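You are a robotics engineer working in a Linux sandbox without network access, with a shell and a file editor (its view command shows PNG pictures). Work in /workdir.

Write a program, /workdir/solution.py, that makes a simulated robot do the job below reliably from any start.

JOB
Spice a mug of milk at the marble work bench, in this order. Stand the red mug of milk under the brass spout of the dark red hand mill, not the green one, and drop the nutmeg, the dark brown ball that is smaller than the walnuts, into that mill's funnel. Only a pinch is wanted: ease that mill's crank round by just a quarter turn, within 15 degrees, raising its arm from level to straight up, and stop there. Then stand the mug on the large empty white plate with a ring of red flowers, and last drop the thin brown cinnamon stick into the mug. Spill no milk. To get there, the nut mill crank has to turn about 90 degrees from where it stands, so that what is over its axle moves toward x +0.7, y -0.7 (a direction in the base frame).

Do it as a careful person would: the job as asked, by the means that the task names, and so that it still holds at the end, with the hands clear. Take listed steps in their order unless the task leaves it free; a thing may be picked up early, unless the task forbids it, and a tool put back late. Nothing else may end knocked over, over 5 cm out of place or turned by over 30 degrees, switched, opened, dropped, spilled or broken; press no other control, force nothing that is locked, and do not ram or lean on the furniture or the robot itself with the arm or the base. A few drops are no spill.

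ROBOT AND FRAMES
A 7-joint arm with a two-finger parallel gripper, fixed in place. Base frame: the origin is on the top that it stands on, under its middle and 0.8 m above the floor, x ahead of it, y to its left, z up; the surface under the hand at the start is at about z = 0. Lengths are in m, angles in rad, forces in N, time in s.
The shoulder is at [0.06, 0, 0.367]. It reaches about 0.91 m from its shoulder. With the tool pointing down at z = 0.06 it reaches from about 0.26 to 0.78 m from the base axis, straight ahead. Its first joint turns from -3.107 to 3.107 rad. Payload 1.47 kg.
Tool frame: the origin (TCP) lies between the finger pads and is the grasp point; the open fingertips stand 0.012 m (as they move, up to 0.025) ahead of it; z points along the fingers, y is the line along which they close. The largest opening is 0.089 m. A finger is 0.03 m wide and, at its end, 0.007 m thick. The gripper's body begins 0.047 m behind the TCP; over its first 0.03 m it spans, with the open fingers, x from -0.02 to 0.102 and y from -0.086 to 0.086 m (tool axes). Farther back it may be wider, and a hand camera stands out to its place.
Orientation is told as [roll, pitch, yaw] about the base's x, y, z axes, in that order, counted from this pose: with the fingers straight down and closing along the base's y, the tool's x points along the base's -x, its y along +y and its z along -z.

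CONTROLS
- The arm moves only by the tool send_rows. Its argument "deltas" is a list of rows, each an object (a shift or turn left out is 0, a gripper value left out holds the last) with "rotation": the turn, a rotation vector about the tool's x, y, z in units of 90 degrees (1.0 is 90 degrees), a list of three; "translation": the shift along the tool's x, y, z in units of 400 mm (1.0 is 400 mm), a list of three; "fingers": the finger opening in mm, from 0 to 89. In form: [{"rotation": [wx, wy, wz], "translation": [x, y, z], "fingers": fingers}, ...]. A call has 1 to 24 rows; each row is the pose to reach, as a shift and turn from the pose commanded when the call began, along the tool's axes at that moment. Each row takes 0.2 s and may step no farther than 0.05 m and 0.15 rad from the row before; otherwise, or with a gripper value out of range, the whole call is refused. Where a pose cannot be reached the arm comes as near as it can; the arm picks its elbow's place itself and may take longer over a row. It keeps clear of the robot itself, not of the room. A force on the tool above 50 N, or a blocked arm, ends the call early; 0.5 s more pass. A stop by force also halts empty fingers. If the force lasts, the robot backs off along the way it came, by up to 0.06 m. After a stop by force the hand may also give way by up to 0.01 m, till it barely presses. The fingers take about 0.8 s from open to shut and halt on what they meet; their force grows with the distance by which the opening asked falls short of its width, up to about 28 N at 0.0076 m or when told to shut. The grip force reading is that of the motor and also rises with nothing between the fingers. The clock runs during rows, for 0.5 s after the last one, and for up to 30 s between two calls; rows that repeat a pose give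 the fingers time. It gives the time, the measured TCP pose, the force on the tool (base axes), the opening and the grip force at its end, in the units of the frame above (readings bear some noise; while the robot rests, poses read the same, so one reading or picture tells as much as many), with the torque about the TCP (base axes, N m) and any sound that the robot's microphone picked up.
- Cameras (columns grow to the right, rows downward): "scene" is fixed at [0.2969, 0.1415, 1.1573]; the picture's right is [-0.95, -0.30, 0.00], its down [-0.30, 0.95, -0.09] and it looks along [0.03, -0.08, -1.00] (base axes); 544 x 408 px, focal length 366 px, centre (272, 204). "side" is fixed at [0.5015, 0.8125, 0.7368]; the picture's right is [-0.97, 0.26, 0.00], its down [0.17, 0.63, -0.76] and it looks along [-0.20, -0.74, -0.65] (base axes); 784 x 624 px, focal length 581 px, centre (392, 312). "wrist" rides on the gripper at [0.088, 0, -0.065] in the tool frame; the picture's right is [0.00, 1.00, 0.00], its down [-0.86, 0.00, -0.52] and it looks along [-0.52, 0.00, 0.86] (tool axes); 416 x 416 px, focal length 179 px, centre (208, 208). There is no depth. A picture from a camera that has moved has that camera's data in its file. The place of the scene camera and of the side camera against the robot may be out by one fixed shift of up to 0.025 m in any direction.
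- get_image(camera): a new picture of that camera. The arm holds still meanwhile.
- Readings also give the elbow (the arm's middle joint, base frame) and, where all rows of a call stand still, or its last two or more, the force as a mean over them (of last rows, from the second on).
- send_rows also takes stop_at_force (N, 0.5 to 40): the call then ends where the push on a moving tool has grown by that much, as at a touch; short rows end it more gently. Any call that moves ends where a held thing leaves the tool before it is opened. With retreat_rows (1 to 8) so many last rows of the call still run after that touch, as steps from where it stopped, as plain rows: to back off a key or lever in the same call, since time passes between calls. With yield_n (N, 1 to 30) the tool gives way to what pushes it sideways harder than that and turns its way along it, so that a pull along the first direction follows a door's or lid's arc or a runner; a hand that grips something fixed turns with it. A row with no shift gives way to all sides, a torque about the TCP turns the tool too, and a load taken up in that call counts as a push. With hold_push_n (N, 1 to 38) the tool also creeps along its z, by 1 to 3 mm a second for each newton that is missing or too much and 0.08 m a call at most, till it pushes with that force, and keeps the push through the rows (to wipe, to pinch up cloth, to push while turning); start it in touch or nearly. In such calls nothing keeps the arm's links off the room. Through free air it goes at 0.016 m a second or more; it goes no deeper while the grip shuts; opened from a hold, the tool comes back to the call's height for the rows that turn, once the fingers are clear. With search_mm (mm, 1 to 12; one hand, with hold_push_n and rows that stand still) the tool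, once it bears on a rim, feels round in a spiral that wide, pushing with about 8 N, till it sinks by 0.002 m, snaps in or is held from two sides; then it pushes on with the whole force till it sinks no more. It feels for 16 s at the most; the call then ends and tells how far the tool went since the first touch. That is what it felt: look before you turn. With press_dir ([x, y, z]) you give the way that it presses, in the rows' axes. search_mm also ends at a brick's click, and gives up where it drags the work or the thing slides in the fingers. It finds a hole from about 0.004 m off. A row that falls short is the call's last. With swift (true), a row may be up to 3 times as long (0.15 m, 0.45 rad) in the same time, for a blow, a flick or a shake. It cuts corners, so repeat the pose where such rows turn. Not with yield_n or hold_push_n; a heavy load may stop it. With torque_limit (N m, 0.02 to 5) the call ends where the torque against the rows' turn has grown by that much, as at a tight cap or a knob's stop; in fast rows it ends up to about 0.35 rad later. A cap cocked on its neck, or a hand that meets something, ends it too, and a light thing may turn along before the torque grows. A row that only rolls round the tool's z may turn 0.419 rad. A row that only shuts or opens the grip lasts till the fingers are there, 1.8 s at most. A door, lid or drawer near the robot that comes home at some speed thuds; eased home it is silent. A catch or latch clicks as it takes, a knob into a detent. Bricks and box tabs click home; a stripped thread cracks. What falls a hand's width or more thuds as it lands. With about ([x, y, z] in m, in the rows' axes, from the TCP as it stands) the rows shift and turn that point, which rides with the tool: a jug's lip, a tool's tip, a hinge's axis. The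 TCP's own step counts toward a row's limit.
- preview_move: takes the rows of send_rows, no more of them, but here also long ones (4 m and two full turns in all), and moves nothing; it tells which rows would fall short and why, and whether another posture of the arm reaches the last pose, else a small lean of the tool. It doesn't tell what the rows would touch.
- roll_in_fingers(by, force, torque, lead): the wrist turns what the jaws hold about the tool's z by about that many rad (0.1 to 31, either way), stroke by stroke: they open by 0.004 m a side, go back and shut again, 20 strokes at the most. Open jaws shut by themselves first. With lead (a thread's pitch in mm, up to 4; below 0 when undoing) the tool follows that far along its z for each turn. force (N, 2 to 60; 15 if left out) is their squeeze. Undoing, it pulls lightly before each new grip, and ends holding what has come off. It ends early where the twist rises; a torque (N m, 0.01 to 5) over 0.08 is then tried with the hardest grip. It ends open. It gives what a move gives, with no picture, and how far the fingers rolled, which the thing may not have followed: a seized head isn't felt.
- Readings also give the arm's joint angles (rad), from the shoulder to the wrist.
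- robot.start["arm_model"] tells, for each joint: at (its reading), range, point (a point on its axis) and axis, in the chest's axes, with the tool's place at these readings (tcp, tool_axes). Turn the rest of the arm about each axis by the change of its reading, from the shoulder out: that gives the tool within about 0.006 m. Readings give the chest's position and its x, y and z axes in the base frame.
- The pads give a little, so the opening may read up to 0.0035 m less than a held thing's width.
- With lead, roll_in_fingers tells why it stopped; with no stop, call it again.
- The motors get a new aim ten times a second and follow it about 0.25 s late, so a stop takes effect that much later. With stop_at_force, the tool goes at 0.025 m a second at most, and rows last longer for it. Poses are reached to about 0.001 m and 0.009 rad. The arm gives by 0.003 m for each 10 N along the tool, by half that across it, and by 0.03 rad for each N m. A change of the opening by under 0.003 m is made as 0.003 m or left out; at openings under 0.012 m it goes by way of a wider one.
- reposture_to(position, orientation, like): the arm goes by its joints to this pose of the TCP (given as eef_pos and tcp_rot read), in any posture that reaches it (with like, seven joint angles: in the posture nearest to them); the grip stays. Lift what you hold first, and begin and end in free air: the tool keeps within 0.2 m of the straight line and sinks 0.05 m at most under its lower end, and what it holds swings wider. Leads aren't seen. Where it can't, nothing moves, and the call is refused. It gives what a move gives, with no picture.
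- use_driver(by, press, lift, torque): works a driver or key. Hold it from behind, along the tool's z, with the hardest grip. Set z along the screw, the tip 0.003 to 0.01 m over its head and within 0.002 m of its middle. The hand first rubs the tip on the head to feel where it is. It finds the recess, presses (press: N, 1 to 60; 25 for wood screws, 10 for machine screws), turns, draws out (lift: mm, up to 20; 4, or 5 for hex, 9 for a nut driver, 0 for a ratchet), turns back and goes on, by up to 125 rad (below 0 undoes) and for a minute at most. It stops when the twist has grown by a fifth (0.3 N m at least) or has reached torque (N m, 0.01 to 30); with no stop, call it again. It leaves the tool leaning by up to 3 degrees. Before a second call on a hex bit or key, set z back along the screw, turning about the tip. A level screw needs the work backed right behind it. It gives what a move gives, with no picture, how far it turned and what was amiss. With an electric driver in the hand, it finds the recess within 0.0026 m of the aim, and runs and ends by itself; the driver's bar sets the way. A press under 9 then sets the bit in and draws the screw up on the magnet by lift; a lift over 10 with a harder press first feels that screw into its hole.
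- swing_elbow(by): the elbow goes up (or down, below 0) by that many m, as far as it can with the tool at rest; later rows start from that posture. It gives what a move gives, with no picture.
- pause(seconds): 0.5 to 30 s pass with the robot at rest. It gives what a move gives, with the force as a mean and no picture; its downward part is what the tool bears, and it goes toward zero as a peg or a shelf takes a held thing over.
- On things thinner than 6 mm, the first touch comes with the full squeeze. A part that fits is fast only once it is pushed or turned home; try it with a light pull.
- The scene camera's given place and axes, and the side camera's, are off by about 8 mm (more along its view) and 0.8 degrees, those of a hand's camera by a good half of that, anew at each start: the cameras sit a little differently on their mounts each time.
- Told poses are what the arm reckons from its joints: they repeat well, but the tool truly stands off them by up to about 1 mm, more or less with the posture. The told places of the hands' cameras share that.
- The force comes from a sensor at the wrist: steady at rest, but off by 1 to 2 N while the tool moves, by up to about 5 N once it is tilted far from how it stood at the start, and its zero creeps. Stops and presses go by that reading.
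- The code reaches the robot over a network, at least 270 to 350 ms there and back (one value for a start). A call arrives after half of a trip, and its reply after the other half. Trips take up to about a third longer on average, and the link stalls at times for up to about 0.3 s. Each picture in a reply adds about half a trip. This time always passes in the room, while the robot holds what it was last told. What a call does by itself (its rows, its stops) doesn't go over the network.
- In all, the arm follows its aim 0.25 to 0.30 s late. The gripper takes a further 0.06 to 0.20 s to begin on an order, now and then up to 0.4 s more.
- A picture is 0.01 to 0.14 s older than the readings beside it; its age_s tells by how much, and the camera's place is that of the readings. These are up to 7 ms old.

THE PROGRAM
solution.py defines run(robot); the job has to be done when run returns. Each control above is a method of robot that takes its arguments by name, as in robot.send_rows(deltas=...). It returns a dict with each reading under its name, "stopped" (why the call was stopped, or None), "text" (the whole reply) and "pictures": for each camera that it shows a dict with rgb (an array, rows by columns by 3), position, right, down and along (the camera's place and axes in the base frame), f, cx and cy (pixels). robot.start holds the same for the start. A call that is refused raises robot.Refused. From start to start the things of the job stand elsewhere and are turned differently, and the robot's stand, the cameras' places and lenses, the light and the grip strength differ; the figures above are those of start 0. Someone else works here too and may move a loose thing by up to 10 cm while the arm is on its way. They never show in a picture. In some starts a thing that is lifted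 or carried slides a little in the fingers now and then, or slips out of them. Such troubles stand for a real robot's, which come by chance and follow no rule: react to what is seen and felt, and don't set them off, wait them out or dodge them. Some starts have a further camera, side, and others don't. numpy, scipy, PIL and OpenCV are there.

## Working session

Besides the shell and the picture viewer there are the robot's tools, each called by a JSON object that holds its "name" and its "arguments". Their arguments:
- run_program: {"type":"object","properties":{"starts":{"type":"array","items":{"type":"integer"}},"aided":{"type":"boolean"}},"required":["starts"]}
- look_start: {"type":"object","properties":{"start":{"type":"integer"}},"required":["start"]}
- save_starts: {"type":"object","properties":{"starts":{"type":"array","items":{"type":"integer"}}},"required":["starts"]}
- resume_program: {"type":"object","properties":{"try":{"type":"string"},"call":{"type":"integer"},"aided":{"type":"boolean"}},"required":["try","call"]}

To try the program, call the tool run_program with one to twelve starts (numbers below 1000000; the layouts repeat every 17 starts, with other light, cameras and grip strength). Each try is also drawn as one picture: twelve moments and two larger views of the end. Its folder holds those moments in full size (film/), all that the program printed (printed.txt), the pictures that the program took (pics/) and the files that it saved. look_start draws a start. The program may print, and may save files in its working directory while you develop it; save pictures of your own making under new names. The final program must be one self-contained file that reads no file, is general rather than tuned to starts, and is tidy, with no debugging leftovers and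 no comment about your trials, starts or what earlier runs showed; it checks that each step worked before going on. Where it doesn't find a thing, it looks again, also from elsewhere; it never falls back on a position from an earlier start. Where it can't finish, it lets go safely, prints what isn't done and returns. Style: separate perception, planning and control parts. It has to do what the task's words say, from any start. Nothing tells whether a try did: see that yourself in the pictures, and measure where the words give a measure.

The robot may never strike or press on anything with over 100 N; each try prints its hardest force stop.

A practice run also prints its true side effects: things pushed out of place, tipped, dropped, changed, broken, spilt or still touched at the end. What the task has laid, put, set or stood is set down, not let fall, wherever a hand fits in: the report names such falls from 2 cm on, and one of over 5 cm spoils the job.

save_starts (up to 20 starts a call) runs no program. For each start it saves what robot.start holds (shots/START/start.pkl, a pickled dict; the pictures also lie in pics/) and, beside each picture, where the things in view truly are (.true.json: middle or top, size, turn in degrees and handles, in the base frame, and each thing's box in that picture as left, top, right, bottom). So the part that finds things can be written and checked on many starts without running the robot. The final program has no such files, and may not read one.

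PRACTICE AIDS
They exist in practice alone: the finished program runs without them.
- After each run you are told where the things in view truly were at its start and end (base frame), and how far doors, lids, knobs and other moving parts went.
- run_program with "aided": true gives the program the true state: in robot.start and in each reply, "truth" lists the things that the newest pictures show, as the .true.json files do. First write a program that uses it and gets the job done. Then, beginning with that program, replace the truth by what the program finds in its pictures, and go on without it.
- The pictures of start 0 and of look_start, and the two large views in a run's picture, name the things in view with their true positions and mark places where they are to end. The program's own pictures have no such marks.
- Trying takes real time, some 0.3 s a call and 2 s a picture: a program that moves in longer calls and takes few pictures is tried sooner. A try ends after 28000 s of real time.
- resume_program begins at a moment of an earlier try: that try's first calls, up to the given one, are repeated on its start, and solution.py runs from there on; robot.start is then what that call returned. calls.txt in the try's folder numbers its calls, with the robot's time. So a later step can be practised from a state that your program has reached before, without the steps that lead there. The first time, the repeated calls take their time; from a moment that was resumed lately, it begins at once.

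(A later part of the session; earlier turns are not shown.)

View /workdir/v/m.png

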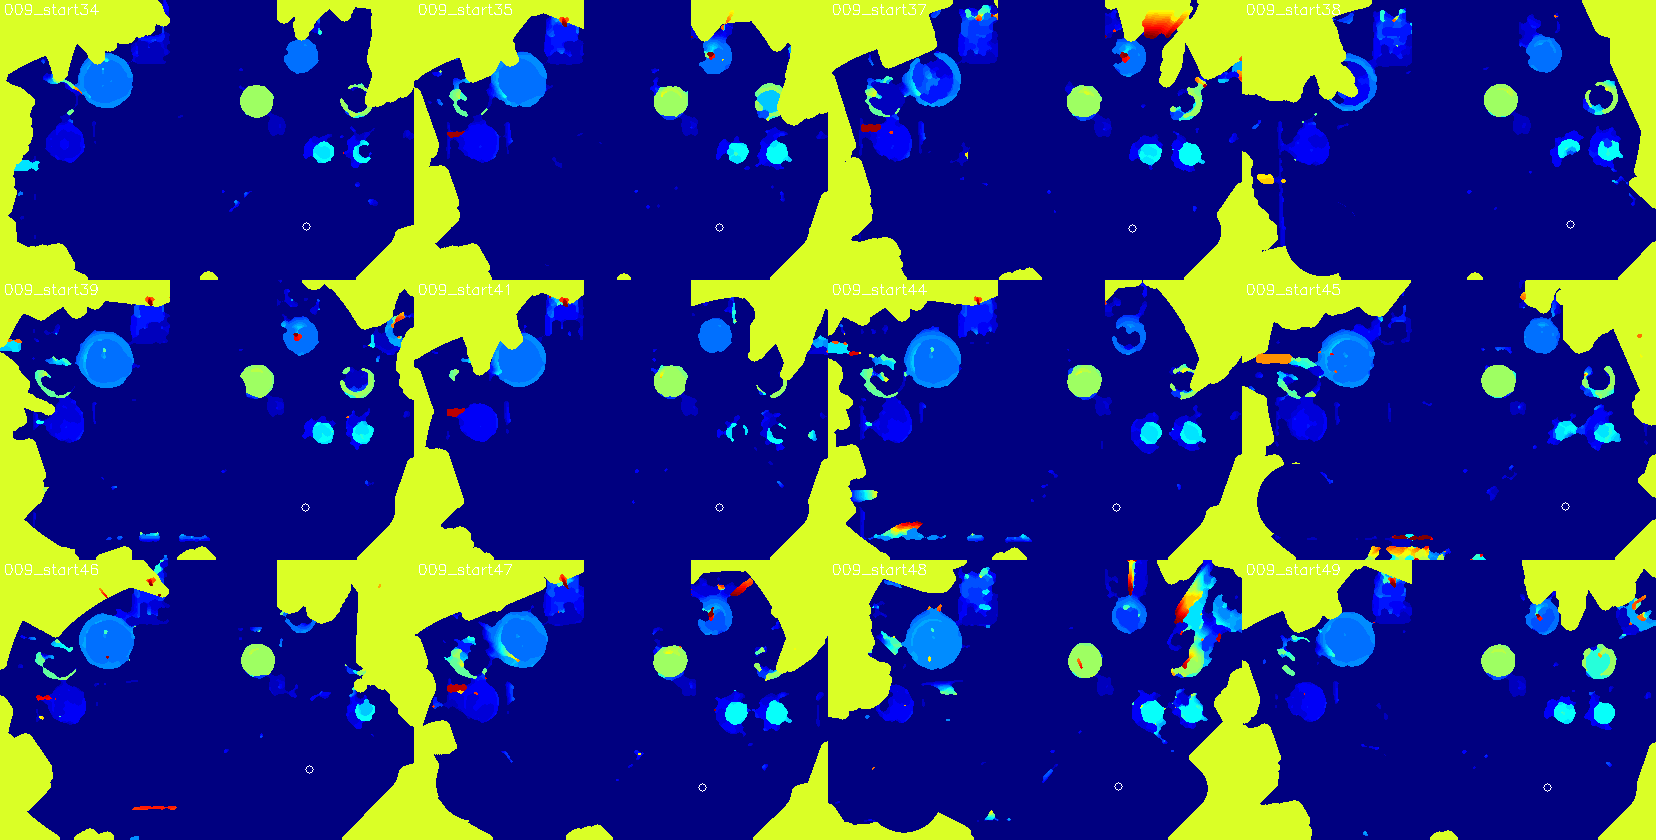

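```bash
cd /workdir; ls; wc -l src/*; cat src/34_moves*
```

```text
dev
pics
runs
shots
solution.py
src
start0
v
   15 src/00_head.py
  151 src/10_arm.py
  142 src/20_view.py
   99 src/22_relief.py
  327 src/24_find.py
   38 src/26_eyes.py
  116 src/30_world.py
  191 src/32_planner.py
  277 src/34_moves.py
   93 src/40_control.py
  451 src/50_job.py
 1900 total
# ---------------------------------------------------------------- planning: the movements of the job

YAWS, FINE_YAWS = np.arange(24) * np.pi / 12, np.arange(72) * np.pi / 36
MUG_LEANS, MUG_GRIP_HEIGHT, MUG_GRIP_BACK, MUG_ENTRY_LIFT = (0.78, -1.2, 0.66, -1.4), 0.056, 0.005, 0.014
CRANK_OPENING = 0.05
SHARES = np.linspace(0, 1, 22)
ARCH = np.sin(np.pi * SHARES).clip(0) ** 0.75
Held = namedtuple("Held", "kind centre axis home")


def plan_look(planner, now, camera, target, distance, tilts=(0.15, 0.45), yaw=None, load=NO_LOAD):
    """Poses from which the hand camera (its place and direction in the tool frame) has a clear sight of a target."""
    place, along = camera
    sight = np.array(beads(place + 0.06 * along, place + (distance - 0.07) * along, 0.013, 10))
    hand = hand_shape(OPEN, load) + [0, 0, 0, 0.025]

    def script(c):
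        axes = tool_axes(c[:, 0], c[:, 1] - np.arctan2(-along[0], along[2]))
        position = (target - axes @ (place + distance * along))[:, None]
        return [make_leg(position, axes, hand), make_leg(position, axes, sight, LOOSE + ("handle", "crank", "clutter"))]

    candidates = choices(YAWS, tilts)
    costs = 0.8 * candidates[:, 1] + (0 if yaw is None else 2.5 * np.abs(wrap(candidates[:, 0] - yaw)))
    return planner.search(now, script, candidates, costs)


def survey_aims(planner, mill, now, rows=(0.24, 0.56)):
    """Spots that cover the bench in front of the mill, in one sweep round the robot that starts on the nearer side."""
    aims = mill.to_base([(u, w + 0.05 * (-1) ** i, 0) for i, u in enumerate(rows) for w in (-0.33, -0.11, 0.11, 0.33)])
    behind = planner.bearing(POLE)
    angles, offset = behind - (behind - planner.bearing(aims)) % (2 * np.pi), aims - planner.kinematics.shoulder
    reach = np.clip(np.hypot(offset[:, 0], offset[:, 1]), 0.27, 0.65)
    aims = (planner.kinematics.shoulder * [1, 1, 0] + reach[:, None] * heading(angles))[np.argsort(angles)]
    here = planner.bearing(planner.kinematics.pose(now)[0])
    return aims if here - angles.min() < angles.max() - here else aims[::-1]


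def mug_grip(foot, yaw):
    return foot + MUG_GRIP_HEIGHT * UP - MUG_GRIP_BACK * heading(yaw)


def mug_load(lean, handle):
    """Spheres in the tool frame round the held mug; `handle` is its handle's direction, counted from the tool's yaw."""
    rings = ((0.010, 0.026, 0.013), (0.036, 0.018, 0.024), (0.066, 0.029, 0.014))
    spheres = np.array([[*p, size] for z, radius, size in rings for p in hoop([0, 0, z], radius, 2, 10)]
                       + [[r, 0, z, 0.0135] for r, z in HANDLE_CURVE[1:4]])
    spheres[:, :3] = (spheres[:, :3] @ turn(2, handle).T - mug_grip(np.zeros(3), 0.0)) @ tool_axes(0.0, lean)
    return spheres


def mug_place_on(world, plate):
    """Where the mug is to stand: in the middle of the plate, or as near to it as leaves room round the mug."""
    places = np.vstack([hoop(plate.position + PLATE_FLOOR * UP, r) for r in (0, 0.006, 0.012, 0.018)])
    room = world.distance(places[:, None] + np.outer([0.04, 0.07], UP), LOOSE + ("handle", "bench", "clutter")).min(1)
    return places[np.argmax(np.minimum(room, MUG_RADIUS + 0.025) - 0.1 * np.linalg.norm(places - places[0], axis=1))]


def under_spout(world, foot):
    return np.linalg.norm((foot - world.mill.to_base(SPOUT))[..., :2], axis=-1) < 0.075


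def mug_approach(foot, yaw, lean, skip):
    axes, grip = tool_axes(yaw, lean), mug_grip(foot, yaw)
    return make_leg(between(grip - 0.09 * axes[..., 2] + 0.004 * UP, grip, 4), axes, hand_shape(OPEN), skip)


def standing_room(planner, foot, yaw, lean):
    """Whether the held mug can be stood at a place, and the open hand be drawn back from it."""
    back = mug_approach(foot[None], np.array([yaw]), lean, ("mug", "handle"))
    base = np.column_stack([np.vstack([hoop(foot + 0.012 * UP, r) for r in (0.012, 0.032)]), np.full(48, 0.012)])
    return min(planner.gap(placed(back.hand, back.positions, back.axes), back.skip).min(), planner.gap(base, back.skip)) > 0


def plan_mug_grasp(planner, now, mug, goal, leans=MUG_LEANS):
    """Ways to take the mug by its sides from which it can be carried upright to the goal. Their choice is (yaw, lean)."""
    for lean in leans:
        candidates = choices(FINE_YAWS, [lean])
        clear = np.abs(np.cos(candidates[:, 0] - mug.yaw))
        candidates, clear = candidates[clear > 0.6], clear[clear > 0.6]
        grasps = unlike(planner.search(now, lambda c: [mug_approach(mug.position, c[:, 0], lean, ["mug"])], candidates,
                                       4 * np.maximum(0.8 - clear, 0)), 0.3)[:40]
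        carries = plan_mug_carry(planner, np.array([g.postures[-1] for g in grasps]), [g.cost for g in grasps],
                                 lean, [mug.yaw - g.choice[0] for g in grasps], mug.position[2], goal) if grasps else []
        if carries:
            return [grasps[i] for i in dict.fromkeys(int(c.choice[0]) for c in carries)]
    return []


def way_round(angle, long):
    return wrap(angle) - 2 * np.pi * long * np.sign(wrap(angle))


def sweep_round(planner, a, b, yaws, bulge, long_sweep, long_twist):
    """Level ways round the robot from the points a to the points b, and the tool's yaws along them."""
    centre, first = planner.kinematics.shoulder * [1, 1, 0], planner.bearing(a)
    sweep = way_round(planner.bearing(b) - first, long_sweep)
    swing = sweep + way_round(yaws[1] - yaws[0] - sweep, long_twist)
    near, far = [np.linalg.norm((p - centre)[:, :2], axis=1, keepdims=True) for p in (a, b)]
    radius = near + (far - near) * SHARES + bulge[:, None] * ARCH
    return centre + radius[..., None] * heading(first[:, None] + sweep[:, None] * SHARES), yaws[0][:, None] + swing[:, None] * SHARES


def carry_choices(planner, postures, costs, goal, arrivals, rises):
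    """Candidates (start, rise, bulge, long sweep, long twist, then the arrival's choice, yaw first) and their costs."""
    position, axes = planner.kinematics.pose(postures)
    ends = {}
    for plan in arrivals:
        own = plan.cost - np.linalg.norm((plan.postures[0] - postures[0]) * JOINT_WEIGHTS)
        ends[tuple(plan.choice)] = min(own, ends.get(tuple(plan.choice), np.inf))
    sweep = planner.bearing(goal) - planner.bearing(position)
    c = choices(range(len(ends)), range(len(postures)), rises, (0, 0.05, -0.05, 0.12), (0, 1)[:1 + int(np.abs(wrap(sweep)).max() > 2)], (0, 1))
    end, i = c[:, :2].T.astype(int)
    c = np.column_stack([c[:, 1:], np.array(list(ends))[end]])
    twist = way_round(c[:, 5] - tool_angles(axes)[0][i] - sweep[i], c[:, 4])
    return c, (np.array(costs)[i] + np.array(list(ends.values()))[end] + 0.4 * np.abs(twist) + 20 * c[:, 1]
               + 8 * np.abs(c[:, 2]) + planner.random.uniform(0, 1.2, len(c)))


def plan_mug_carry(planner, postures, costs, lean, handles, floor, goal):
    """Low, level ways for the held mug. Legs: out and up, across, down, in to the goal, and the empty hand's way back."""
    hands, skip = np.array([hand_shape(0.076, mug_load(lean, handle)) for handle in handles]), ("mug", "handle")
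    position, axes = planner.kinematics.pose(postures)
    yaws = tool_angles(axes)[0]

    def slide(place, yaw, style):
        """The level way in under the spout: along the fingers, long or short, or along the spout itself."""
        ways = np.array([0.09 * heading(yaw), 0.065 * heading(yaw), -0.065 * heading(planner.world.mill.yaw + 0 * yaw)])
        return ways[style.astype(int), np.arange(len(yaw))] * under_spout(planner.world, place)[..., None]

    def arrival(yaw, style, loaded):
        over, back = mug_grip(goal, yaw) + MUG_ENTRY_LIFT * UP, mug_approach(goal, yaw, lean, skip)
        return [make_leg(between(over - slide(goal, yaw, style), over, 4), tool_axes(yaw, lean), loaded, skip + ("plate",)),
                back._replace(positions=back.positions[:, ::-1])]

    def script(c):
        i, (lift, bulge, long_sweep, long_twist, yaw, style) = c[:, 0].astype(int), c[:, 1:].T
        raised = position[i] + np.maximum(floor + MUG_GRIP_HEIGHT + MUG_ENTRY_LIFT - position[i, 2:], 0) * UP
        out, (way_in, way_back) = raised - slide(position[i], yaws[i], style), arrival(yaw, style, hands[i])
        across, turning = sweep_round(planner, out, way_in.positions[:, 0], (yaws[i], yaw), bulge, long_sweep, long_twist)
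        across[..., 2] = MUG_GRIP_HEIGHT + max(floor, goal[2]) + lift[:, None]
        leave = np.concatenate([between(raised, out, 4), between(out, across[:, 0], 4)[:, 1:]], 1)
        return [make_leg(leave, tool_axes(yaws[i], lean), hands[i], skip + ("plate",)),
                make_leg(across, tool_axes(turning, lean), hands[i], skip),
                make_leg(between(across[:, -1], way_in.positions[:, 0], 4), tool_axes(yaw, lean), hands[i], skip + ("plate",)),
                way_in, way_back]

    ends = choices(FINE_YAWS, range(3))
    arrivals = planner.search(postures[0], lambda c: arrival(*c.T, hands[0, :-3]), ends, 0.3 * ends[:, 1], enough=np.inf)
    if not arrivals:
        return []
    candidates, costs = carry_choices(planner, postures, costs, goal, arrivals, (0.036, 0.06, 0.1, 0.14))
    return planner.search(postures[0], script, candidates, costs, postures[candidates[:, 0].astype(int)], rounds=12)


def slender(kind):
    return kind.length > 2 * kind.width


def pick_opening(kind):
    return kind.width + (0.024 if slender(kind) else 0.03)


def pinch_opening(kind):
    return kind.width + (-0.0045 if slender(kind) else 0.002)


def pick_pose(kind, thing, axes):
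    """The TCP's place at which the pads straddle a small thing with their lowest corner just above what it lies on."""
    down = -axes[..., 2, :]
    corner = 0.015 * np.abs(down[..., 0]) + (pick_opening(kind) / 2 + 0.007) * np.abs(down[..., 1])
    beyond = (kind.width / 2 - 0.0018 - corner) / down[..., 2]
    to_low_corner = 0.008 * slender(kind) * np.clip(down[..., :1] / 0.15, -1, 1) * axes[..., 0] * [1, 1, 0]
    return thing.position + (beyond - tip_reach(kind.width))[..., None] * axes[..., 2] - to_low_corner


def hold_of(kind, thing, position, axes):
    """How a small thing sits in the tool frame once the fingers have centred it."""
    along = heading(thing.yaw) @ axes * [1, 0, 1] if slender(kind) else np.array([1.0, 0, 0])
    return Held(kind, (thing.position - position) @ axes * [1, 0, 1], along / np.linalg.norm(along), thing)


def plan_pick(planner, now, kind, thing, spot):
    """Ways to pinch a small thing across its width, first those from which it can be carried on to a spot.

    The second leg runs from a pose with a good sight of the thing down to it.
    """
    def script(c):
        axes = tool_axes(thing.yaw + c[:, 0] + c[:, 1], c[:, 2], c[:, 3])
        grip = pick_pose(kind, thing, axes)
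        way = between(grip - 0.10 * axes[..., 2], grip, 5)
        return [make_leg(way[:, :1], axes, hand_shape(OPEN)), make_leg(way, axes, hand_shape(pick_opening(kind)), [kind])]

    askew = (0, 0.2, -0.2, 0.4, -0.4, 0.55, -0.55) if slender(kind) else np.arange(-5, 7) * np.pi / 12
    candidates = choices((0, np.pi), askew, (0, 0.15, -0.15, 0.3, -0.3, 0.45, -0.45), (0, 0.08, -0.08))
    costs = np.abs(candidates[:, 1:]) @ ([4.0, 8.0, 25.0] if slender(kind) else [1.2, 5.0, 12.0])
    picks = unlike(planner.search(now, script, candidates, costs + planner.random.uniform(0, 0.5, len(costs))), 0.35)[:16]
    if not picks:
        return []
    holds = [hold_of(kind, thing, p.legs[1].positions[-1], p.legs[1].axes[-1]) for p in picks]
    onward = plan_delivery(planner, np.array([p.postures[0] for p in picks]), [p.cost for p in picks], holds, spot)
    return [picks[i] for i in dict.fromkeys([int(plan.choice[0]) for plan in onward] + list(range(len(picks))))]


def small_load(held):
    half = (held.kind.length - held.kind.width) / 2 * held.axis
    return np.array(beads(held.centre - half, held.centre + half, held.kind.width / 2 + 0.002, 7))


def drop_legs(kind, spot, yaw, lean, centres, hand):
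    """Down until the held thing's middle is at the spot, and back up with the fingers a little open."""
    axes = tool_axes(yaw, lean)
    position = spot - (axes @ centres[..., None])[..., 0]
    way = between(position + 0.075 * UP - 0.02 * axes[..., 2], position, 4)
    return [make_leg(way, axes, hand, [kind]), make_leg(way[:, ::-1], axes, hand_shape(kind.width + 0.016), [kind])]


def drop_costs(kind, yaw, lean, along):
    """A slender thing has to go into a mouth with one end well down."""
    slope = np.abs(np.sum(tool_axes(yaw, lean)[..., 2, :] * along, -1))
    return 0.7 * np.abs(lean) + (np.where(slope > 0.7, 6 * np.abs(slope - 0.83), np.inf) + 0.7 * (lean > 0) if slender(kind) else 0)


def drop_choices(kind):
    return choices(YAWS, np.arange(-1.35, 1.1, 0.15) if slender(kind) else (0, 0.25, -0.25, 0.5, -0.5))


def plan_drop(planner, now, held, spot):
    """Ways to lower the held thing to a spot in the mouth of a vessel, in whatever posture suits that best."""
    candidates, hand = drop_choices(held.kind), hand_shape(held.kind.width, small_load(held))
    return planner.search(now, lambda c: drop_legs(held.kind, spot, *c.T, held.centre, hand), candidates,
                          drop_costs(held.kind, *candidates.T, held.axis))


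def plan_delivery(planner, postures, costs, holds, spot):
    """Ways to carry a small thing from the given postures to a spot in a mouth. Legs: across, down, and back up."""
    kind, (position, axes) = holds[0].kind, planner.kinematics.pose(postures)
    yaws, leans, sides = tool_angles(axes)
    hands = np.array([hand_shape(kind.width, small_load(held)) for held in holds])
    centres, alongs = np.array([held.centre for held in holds]), np.array([held.axis for held in holds])

    def script(c):
        i, (hump, bulge, long_sweep, long_twist, yaw, lean) = c[:, 0].astype(int), c[:, 1:].T
        down, up = drop_legs(kind, spot, yaw, lean, centres[i], hands[i])
        a, b = position[i], down.positions[:, 0]
        across, turning = sweep_round(planner, a, b, (yaws[i], yaw), bulge, long_sweep, long_twist)
        across[..., 2] = a[:, 2:] + (b - a)[:, 2:] * SHARES + hump[:, None] * ARCH
        tilting = leans[i, None] + (lean - leans[i])[:, None] * SHARES, sides[i, None] * (1 - SHARES)
        return [make_leg(across, tool_axes(turning, *tilting), hands[i], [kind]), down, up]

    ends = drop_choices(kind)
    ends = ends[np.isfinite(drop_costs(kind, *ends.T, alongs[:, None]).min(0) if slender(kind) else ends[:, 0])]
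    arrivals = planner.search(postures[0], lambda c: drop_legs(kind, spot, *c.T, centres[0], hand_shape(kind.width)),
                              ends, np.zeros(len(ends)), enough=np.inf)
    if not arrivals:
        return []
    candidates, costs = carry_choices(planner, postures, costs, spot, arrivals, (0, 0.05, 0.11))
    i = candidates[:, 0].astype(int)
    return planner.search(postures[0], script, candidates, costs + drop_costs(kind, *candidates[:, 5:].T, alongs[i]), postures[i], rounds=12)


def plan_crank(planner, now, mill, start, end):
    """Ways to pinch the crank's knob and lead it along its circle. Legs: in, round, and out."""
    angles = np.linspace(start, end, 13)

    def script(c):
        side, skew, first, last = c.T[..., None]
        rise = angles + first + (last - first) * angles / (np.pi / 2)
        along = -np.stack([np.cos(rise) * np.cos(skew), np.sin(skew) + 0 * rise, np.sin(rise) * np.cos(skew)], -1)
        closing = side[..., None] * np.stack([np.sin(rise), 0 * rise, -np.cos(rise)], -1)
        axes = mill.axes @ np.stack([np.cross(closing, along), closing, along], -1)
        way = mill.to_base(knob_centre(angles) + [0, 0.003, 0] - 0.008 * along)
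        ends = [between(way[:, k] - 0.085 * axes[:, k, :, 2], way[:, k], 4) for k in (0, -1)]
        return [make_leg(ends[0], axes[:, 0], hand_shape(CRANK_OPENING), ["crank"]), make_leg(way, axes, hand_shape(0.022), ["crank"]),
                make_leg(ends[1][:, ::-1], axes[:, -1], hand_shape(CRANK_OPENING), ["crank"])]

    candidates = choices((1, -1), (0, 0.2, -0.1), (0.5, 0.3, 0.7, 0.9), (-0.13, -0.35, -0.55, 0.1))
    return planner.search(now, script, candidates, np.abs(candidates[:, 1:] - [0, 0.5, -0.13]) @ [4.0, 2.0, 2.0])
```

```bash
cd /workdir; cat src/50_job*
```

```text
# ---------------------------------------------------------------- the job

QUARTER_TURN, CRANK_TOLERANCE = np.pi / 2, np.radians(7)
SPOUT_TOLERANCE, PLATE_TOLERANCE = 0.012, 0.026
MUG_LEAST_WIDTH, MUG_SAG_LIMIT = 0.066, 0.009
MugHold = namedtuple("MugHold", "lean handle home unladen")


def called(name):
    return getattr(name, "name", name)


def apart(a, b):
    return np.linalg.norm((a - b)[:2])


class Job:
    """The steps of the job. Each looks before it acts, checks its result, and can be begun again after trouble."""

    def __init__(self, robot):
        self.arm, self.world = Arm(robot), World()
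        self.kinematics = Kinematics(robot.start)
        self.eyes, self.planner = Eyes(robot.start, self.kinematics), Planner(self.kinematics, self.world)
        self.held, self.mug = None, None
        self.sure = set()  # the things that have been seen since they were last handled or there was trouble

    # ---- getting about and looking

    def load(self):
        if self.mug:
            return mug_load(self.mug.lean, self.mug.handle)
        return small_load(self.held) if self.held else NO_LOAD

    def try_to_go(self, plans):
        """Bring the arm to the start of the first of the plans that it can get to, and return that plan."""
        for plan in plans[:5]:
            way = self.planner.route(self.arm.q, plan.postures[0], hand_shape(self.arm.width, self.load()))
            if way is None:
                continue
            try:
                for posture in way:
                    for q in self.planner.pieces(self.arm.q, posture):
                        if np.abs(q - self.arm.q).max() > 0.01:
                            self.arm.reposture(q, *self.kinematics.pose(q))
            except Refusal:
                continue
            return plan
        return None

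    def go(self, plans, what):
        plan = self.try_to_go(plans)
        if not plan:
            raise Trouble(f"no free way to {what}")
        return plan

    def see(self, masked=None):
        """A view from the hand; what it holds counts as unseen, unless other spheres are to be masked."""
        return self.eyes.view(self.arm.picture("wrist"), self.arm.q, self.arm.width, self.load() if masked is None else masked)

    def look_at(self, target, distance, **wishes):
        """A view of a target from a pose planned for it, or None if there is no such pose."""
        plans = plan_look(self.planner, self.arm.q, self.eyes.camera, target, distance, load=self.load(), **wishes)
        return self.see() if self.try_to_go(plans) else None

    def floor_at(self, position):
        plate = self.world.things.get("plate")
        return PLATE_FLOOR if plate and apart(plate.position, position) < 0.06 else 0.0

    def note(self, name, thing):
        last = self.world.things.get(name)
        if name == "mug" and last and last.yaw is not None and apart(last.position, thing.position) < 0.012:
            thing = thing._replace(yaw=last.yaw)
        self.world.place(name, thing)
        self.sure.add(name)
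        return thing

    def spot(self, name, view, near, reach):
        """Find a thing in a view, on the bench or on the plate, and note its place."""
        thing = view and self.eyes.find(name, [view], near, reach, self.floor_at(near))
        if thing and name != "plate" and self.floor_at(thing.position) != self.floor_at(near):
            thing = self.eyes.find(name, [view], thing.position, 0.03, self.floor_at(thing.position))
        return thing and self.note(name, thing)

    def locate(self, name):
        """Look for a thing from above: where it was last, from elsewhere, and then all over the bench."""
        last, aims = self.world.things.get(name), survey_aims(self.planner, self.world.mill, self.arm.q, (0.2, 0.42, 0.62))
        tries = [(aim, 0.36, 0.26, None) for aim in aims]
        if last:
            tries.sort(key=lambda t: apart(t[0], last.position))
            yaw = self.planner.bearing(last.position)
            tries[:0] = [(last.position, 0.27, 0.15, None), (last.position, 0.36, 0.26, yaw + 1.2), (last.position, 0.36, 0.26, yaw - 1.2)]
        for aim, distance, reach, yaw in tries:
            thing = self.spot(name, self.look_at(aim, distance, yaw=yaw, tilts=(0.15, 0.45, 0.7)), aim, reach)
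            if thing and (distance > 0.3 or apart(thing.position, aim) > 0.06):
                thing = self.spot(name, self.look_at(thing.position, 0.27), thing.position, 0.05) or thing
            if thing:
                return thing
        raise Trouble(f"the {called(name)} is nowhere to be seen")

    def known(self, name):
        return self.world.things[name] if name in self.sure else self.locate(name)

    def survey(self):
        """Find the mill, then look over the bench in front of it from all round."""
        views = list(self.eyes.first)
        mill = spot_mill(views)
        for angle in () if mill else np.linspace(-2.6, 2.6, 7):
            views += filter(None, [self.look_at(0.5 * heading(angle) + 0.15 * UP, 0.55, tilts=(0.45, 0.7), yaw=angle)])
        self.world.mill = mill = mill or spot_mill(views)
        if not mill:
            raise Trouble("the red mill is nowhere to be seen")
        views = []
        for i, aim in enumerate(survey_aims(self.planner, mill, self.arm.q)):
            yaw = self.planner.bearing(aim) + (-0.7, 0.0, 0.7, 0.0)[i % 4]
            views += filter(None, [self.look_at(aim, 0.47, tilts=(0.1, 0.3), yaw=yaw)])
        if not self.eyes.calibrate(views):
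            print("The hand camera could not be calibrated; its told place is used.")
        mill = fit_mill(views, mill)
        if not mill:
            self.world.mill, self.eyes.first = None, self.eyes.first[:1] + views[::2]
            raise Trouble("the red mill's outline does not fit the pictures")
        self.world.mill, grid = mill, bench_grid(mill, 0.003)
        self.world.set_relief(grid, measure_relief(views, grid))
        for name in LOOSE:
            thing = self.eyes.find(name, views, mill.to_base([0.45, -0.05, 0.0]), 0.45)
            if thing:
                self.note(name, thing)

    # ---- the mug

    def mug_with_handle(self):
        """The mug's place and the direction of its handle, which may take looks from several sides."""
        mug, views = self.known("mug"), []
        for yaw in self.planner.bearing(mug.position) + np.array([1.2, -1.2, 0.0, np.pi]):
            if mug.yaw is None:
                views += filter(None, [self.look_at(mug.position, 0.27, yaw=yaw, tilts=(0.15, 0.45, 0.7))])
                mug = mug._replace(yaw=mug_handle(views, mug.position))
        if mug.yaw is None:
            raise Trouble("the mug's handle is not to be seen")
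        return self.note("mug", mug)

    def take_mug(self, goal):
        for _ in range(4):
            mug = self.mug_with_handle()
            plan = self.go(plan_mug_grasp(self.planner, self.arm.q, mug, goal), "take the mug")
            seen = self.eyes.mug_shift(self.see(), mug.position)
            self.sure.discard("mug")
            if seen is not None:
                break
        else:
            raise Trouble("the mug is not where it was seen")
        leg = plan.legs[0]
        sideways = leg.axes[0][:, 1] * (seen @ leg.axes[0][:, 1])
        way = leg.positions + sideways + 0.3 * (seen - sideways)
        self.arm.follow(way[1:2], leg.axes[1:2], speed=0.1)
        touched, unladen = self.arm.feel(way[-1], 6, leg.axes[-1]), self.arm.upward_force
        if touched or not MUG_LEAST_WIDTH < self.arm.grip(0) < 0.084:
            self.world.things["mug"] = mug._replace(yaw=None)
            raise Trouble("the fingers did not get round the mug")
        self.mug = MugHold(plan.choice[1], mug.yaw - plan.choice[0], mug.position, unladen)

    def carry_plan(self, goal):
        plans = plan_mug_carry(self.planner, self.arm.q[None], [0.0], self.mug.lean, [self.mug.handle], self.mug.home[2], goal)
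        if not plans:
            raise Trouble("no free way for the mug")
        return plans[0].legs

    def mug_hangs(self):
        """Whether the fingers are round the mug and bear its weight."""
        if self.arm.upward_force > self.mug.unladen - 1.0:
            self.arm.rest()
        return self.arm.width > MUG_LEAST_WIDTH and self.arm.upward_force <= self.mug.unladen - 1.0

    def mug_foot(self):
        """Where the mug's foot is if the mug still sits in the hand as it was taken."""
        return self.arm.position - mug_grip(np.zeros(3), tool_angles(self.arm.axes)[0])

    def note_mug(self):
        """Put the world's mug under the place where the hand holds it."""
        foot = self.mug_foot() * [1, 1, 0]
        self.world.things["mug"] = Thing(foot + self.floor_at(foot) * UP, tool_angles(self.arm.axes)[0] + self.mug.handle)
        return self.world.things["mug"]

    def mug_can_stand(self):
        foot, plate = self.note_mug().position, self.world.things.get("plate")
        if plate and apart(foot, plate.position) < PLATE_TOLERANCE:
            return True
        return under_spout(self.world, foot) or standing_room(self.planner, foot, tool_angles(self.arm.axes)[0], self.mug.lean)

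    def carry(self, positions, axes):
        """Carry the mug a few centimetres at a time, feeling its weight and looking at it after each stretch.

        A mug that has slid in the fingers is held higher by as much, and stood down at the first free place.
        """
        raised = 0.0
        for way, turning in self.arm.stretches(positions, axes, 0.07, 0.5, 0.48):
            self.arm.move(way + raised * UP, turning)
            hangs, sag = self.mug_hangs(), mug_sag(self.see(NO_LOAD), self.mug_foot())
            if hangs and sag < MUG_SAG_LIMIT:
                continue
            if self.arm.width > MUG_LEAST_WIDTH and not self.mug_can_stand():
                self.arm.follow([way[-1] + max(sag, raised) * UP], speed=0.05)
                raised = max(sag, raised)
                if self.mug_hangs():
                    continue
            self.set_mug_down()
            raise Trouble("the mug has slid in the fingers")

    def set_mug_down(self):
        """Lower the mug until it bears on what is under it, let go, and draw the hand back."""
        standing = self.note_mug().position[2] + MUG_GRIP_HEIGHT
        for _ in range(4 if self.mug_hangs() else 0):
            before = self.arm.position[2]
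            touched = self.arm.feel(np.append(self.arm.position[:2], standing - 0.014), 3.5)
            if not touched or self.arm.position[2] < standing + 0.003 or before - self.arm.position[2] < 0.0015:
                break
        self.arm.grip(OPEN)
        self.mug = None
        self.arm.follow([self.arm.position - 0.09 * self.arm.axes[:, 2] + 0.004 * UP], speed=0.1)

    def bring_mug(self, goal, check_goal=None):
        """Stand the held mug at a goal. `check_goal` is asked for the goal's latest place when the mug is over it."""
        for _ in range(3):
            leave, across, down, way_in, _ = self.carry_plan(goal)
            self.carry(leave.positions, leave.axes)
            self.carry(across.positions, across.axes)
            shift = (check_goal() if check_goal else goal) - goal
            if np.linalg.norm(shift) < 0.015:
                break
            goal = goal + shift
        else:
            raise Trouble("the mug's place keeps changing")
        if check_goal:
            self.carry(down.positions[:1] + shift, down.axes[:1])
        if under_spout(self.world, goal):
            if self.arm.feel(down.positions[-1], 3.5):
                self.set_mug_down()
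                raise Trouble("the mug has slid in the fingers")
            self.carry(way_in.positions, way_in.axes)
        self.set_mug_down()

    def mug_to_mill(self):
        goal = self.world.mill.to_base(SPOUT + [0.002, 0, 0])
        if apart(self.known("mug").position, goal) > SPOUT_TOLERANCE:
            self.take_mug(goal)
            self.bring_mug(goal)
        if apart(self.known("mug").position, goal) > SPOUT_TOLERANCE:
            raise Trouble("the mug does not stand under the spout")

    def plate_under_mug(self):
        plate = self.spot("plate", self.see(), self.world.things["plate"].position, 0.13)
        if not plate:
            raise Trouble("the plate is not where it was seen")
        return mug_place_on(self.world, plate)

    def mug_to_plate(self):
        plate = self.known("plate")
        if apart(self.known("mug").position, plate.position) > PLATE_TOLERANCE:
            self.take_mug(mug_place_on(self.world, plate))
            self.bring_mug(mug_place_on(self.world, plate), self.plate_under_mug)
        mug = self.known("mug")
        plate = self.spot("plate", self.see(), mug.position, 0.13) or self.locate("plate")
        if apart(mug.position, plate.position) > PLATE_TOLERANCE:
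            raise Trouble("the mug does not stand in the middle of the plate")

    # ---- the small things

    def pick(self, kind, spot):
        """Take up a small thing that is to go to a spot."""
        for _ in range(4):
            planned = self.known(kind)
            plan = self.go(plan_pick(self.planner, self.arm.q, kind, planned, spot), f"take the {kind.name}")
            self.sure.discard(kind)
            thing = self.spot(kind, self.see(), planned.position, 0.13)
            turned = thing and slender(kind) and abs(np.sin(thing.yaw - planned.yaw)) > 0.2
            if thing and not turned and np.linalg.norm(thing.position - planned.position) < 0.008:
                break
        else:
            raise Trouble(f"the {kind.name} is not where it was seen")
        axes = plan.legs[1].axes[0]
        grip = pick_pose(kind, thing, axes)
        self.arm.follow([grip - 0.026 * axes[:, 2]], [axes], speed=0.1, opening=pick_opening(kind))
        self.arm.feel(grip + 0.007 * axes[:, 2], 3, axes)
        if self.arm.position[2] > grip[2] + 0.004:
            raise Trouble(f"the hand touched something on its way to the {kind.name}")
        if not self.arm.pinch(pinch_opening(kind)) or self.arm.width > min(kind.length, 1.4 * kind.width) + 0.004:
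            raise Trouble(f"the fingers did not close on the {kind.name}")
        self.held = hold_of(kind, thing, self.arm.position, self.arm.axes)
        self.sure.discard(kind)
        self.take_along([grip + 0.01 * UP, grip - 0.10 * axes[:, 2]], [axes, axes], 0.1)

    def take_along(self, positions, axes, speed):
        self.arm.follow(positions, axes, speed=speed)
        if self.arm.squeeze < 3:
            raise Trouble(f"the {self.held.kind.name} has slipped out")

    def bring_over(self, spot, what):
        """Carry the held thing to above a spot; returns the legs that lead down to it and back up."""
        plans = plan_delivery(self.planner, self.arm.q[None], [0.0], [self.held], spot)
        if not plans:
            return self.go(plan_drop(self.planner, self.arm.q, self.held, spot), what).legs
        across, down, up = plans[0].legs
        self.take_along(across.positions, across.axes, 0.2)
        return down, up

    def let_drop(self, down, up):
        self.take_along(down.positions, down.axes, 0.1)
        self.arm.grip(self.held.kind.width + 0.016)
        del self.world.things[self.held.kind]
        self.held = None
        self.arm.follow(up.positions, up.axes, speed=0.12)
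        self.arm.grip(OPEN)

    def check_no_stray(self, kind, near):
        """Make sure that a thing that was dropped has not landed beside its vessel."""
        if self.spot(kind, self.look_at(near, 0.3), near, 0.16):
            raise Trouble(f"the {kind.name} has landed outside")

    def nutmeg_to_funnel(self):
        mill = self.world.mill
        mouth = mill.to_base([0, 0, FUNNEL_FLOOR + 0.028])
        if not self.held:
            self.pick(NUTMEG, mouth)
        legs = self.bring_over(mouth, "the funnel")
        empty = self.see()
        self.let_drop(*legs)
        if not funnel_filled(empty, self.see(), mill):
            print("The nutmeg does not show in the funnel; looking round the mill.")
            self.check_no_stray(NUTMEG, mill.to_base([0.2, 0, 0]))

    def mug_is_below(self):
        """Whether the mug is still in its place under the hand. Where the fingers hide it, the plate round it tells."""
        view, mug, plate = self.see(), self.world.things["mug"], self.world.things["plate"]
        seen = self.eyes.find("mug", [view], mug.position, 0.13, mug.position[2])
        if seen:
            return apart(seen.position, mug.position) < 0.012
        seen = self.eyes.find("plate", [view], plate.position, 0.13)
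        return seen and apart(seen.position, plate.position) < 0.02

    def cinnamon_to_mug(self):
        mug, mouth = self.known("mug"), (MUG_HEIGHT + 0.004) * UP
        if not self.held:
            self.pick(CINNAMON, mug.position + mouth)
        legs = self.bring_over(mug.position + mouth, "the mug's mouth")
        if not self.mug_is_below():
            mug = self.locate("mug")
            legs = self.bring_over(mug.position + mouth, "the mug's mouth")
        self.let_drop(*legs)
        self.check_no_stray(CINNAMON, mug.position)

    def check_end(self):
        self.sure.discard("mug")
        self.spot("mug", self.see(), self.world.things["mug"].position, 0.13)
        self.mug_to_plate()

    # ---- the crank

    def read_crank(self):
        """Look at the crank and note its angle; if it can't be made out, look from elsewhere."""
        mill = self.world.mill
        for yaw in (None, mill.yaw + np.pi + 0.6, mill.yaw + np.pi - 0.4):
            view = self.see() if yaw is None else self.look_at(mill.to_base(knob_centre(np.array(0.8))), 0.27, tilts=(0.45, 0.7), yaw=yaw)
            angle = view and crank_angle([view], mill)
            if angle is not None:
                self.world.crank = angle
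                return angle
        raise Trouble("the crank is not to be seen")

    def turn_crank(self):
        self.sure.discard("mug")
        self.mug_to_mill()
        for _ in range(3):
            start = self.world.crank
            plan = self.go(plan_crank(self.planner, self.arm.q, self.world.mill, start, QUARTER_TURN), "the crank")
            if abs(self.read_crank() - QUARTER_TURN) < CRANK_TOLERANCE:
                return
            if abs(self.world.crank - start) < 0.1 and np.abs(self.arm.q - plan.postures[0]).max() < 0.5:
                break
        else:
            raise Trouble("the crank's arm is not where it was seen")
        way_in, arc, way_out = plan.legs
        self.arm.follow(way_in.positions[1:2], way_in.axes[1:2], speed=0.06, opening=CRANK_OPENING)
        if self.arm.feel(way_in.positions[-1], 6, way_in.axes[-1]) or not 0.015 < self.arm.grip(0) < 0.028:
            raise Trouble("the fingers did not close on the crank's knob")
        self.arm.follow(arc.positions, arc.axes, speed=0.045, spin=0.4)
        self.world.crank = QUARTER_TURN
        self.arm.grip(CRANK_OPENING)
        self.arm.follow(way_out.positions, way_out.axes, speed=0.1)
        self.arm.grip(OPEN)
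        if abs(self.read_crank() - QUARTER_TURN) > CRANK_TOLERANCE:
            raise Trouble("the crank's arm is not upright")

    # ---- after trouble

    def recover(self):
        """Put the mug back or let go of it, keep a small thing that is still held, and draw the hand into free air."""
        self.sure.clear()
        if self.mug and self.mug_hangs():
            try:
                return self.bring_mug(self.mug.home)
            except Trouble:
                pass
        if self.mug:
            return self.set_mug_down()
        if self.held and self.arm.squeeze < 3:
            self.world.things[self.held.kind] = Thing(self.arm.position * [1, 1, 0], 0.0)
            self.held = None
        if not self.held and self.arm.squeeze > 3 and self.arm.width > 0.002:
            self.arm.grip(min(OPEN, self.arm.width + 0.025))
        if self.planner.room(self.arm.q, hand_shape(self.arm.width)) < 0.02:
            self.arm.follow([self.arm.position - 0.08 * self.arm.axes[:, 2]], speed=0.08)
        if not self.held:
            self.arm.grip(OPEN)

    def put_back(self):
        """Lay a small thing that is still in the hand down where it was found, or else straight below."""
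        kind, home = self.held.kind, self.held.home
        self.try_to_go(plan_pick(self.planner, self.arm.q, kind, home, home.position))
        for _ in range(5):
            if self.arm.feel(self.arm.position - 0.1 * UP, 3):
                break
        self.arm.grip(pick_opening(kind))
        self.held = None
        self.arm.follow([self.arm.position + 0.1 * UP], speed=0.1)

    def attempt(self, step):
        for _ in range(6):
            try:
                step()
                return True
            except Trouble as trouble:
                print(f"Trouble: {trouble}.")
            try:
                self.recover()
            except Trouble as trouble:
                print(f"Trouble in drawing back: {trouble}.")
        return False


def run(robot):
    job = Job(robot)
    steps = [("find the things", job.survey), ("stand the mug under the spout", job.mug_to_mill),
             ("drop the nutmeg into the funnel", job.nutmeg_to_funnel), ("turn the crank by a quarter turn", job.turn_crank),
             ("stand the mug on the plate", job.mug_to_plate), ("drop the cinnamon stick into the mug", job.cinnamon_to_mug),
             ("leave the mug standing on the plate", job.check_end)]
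    for i, (_, step) in enumerate(steps):
        if not job.attempt(step):
            job.attempt(lambda: job.held and job.put_back())
            print("Not done: " + "; ".join(name for name, _ in steps[i:]) + ".")
            return
    print("The job is done.")
```

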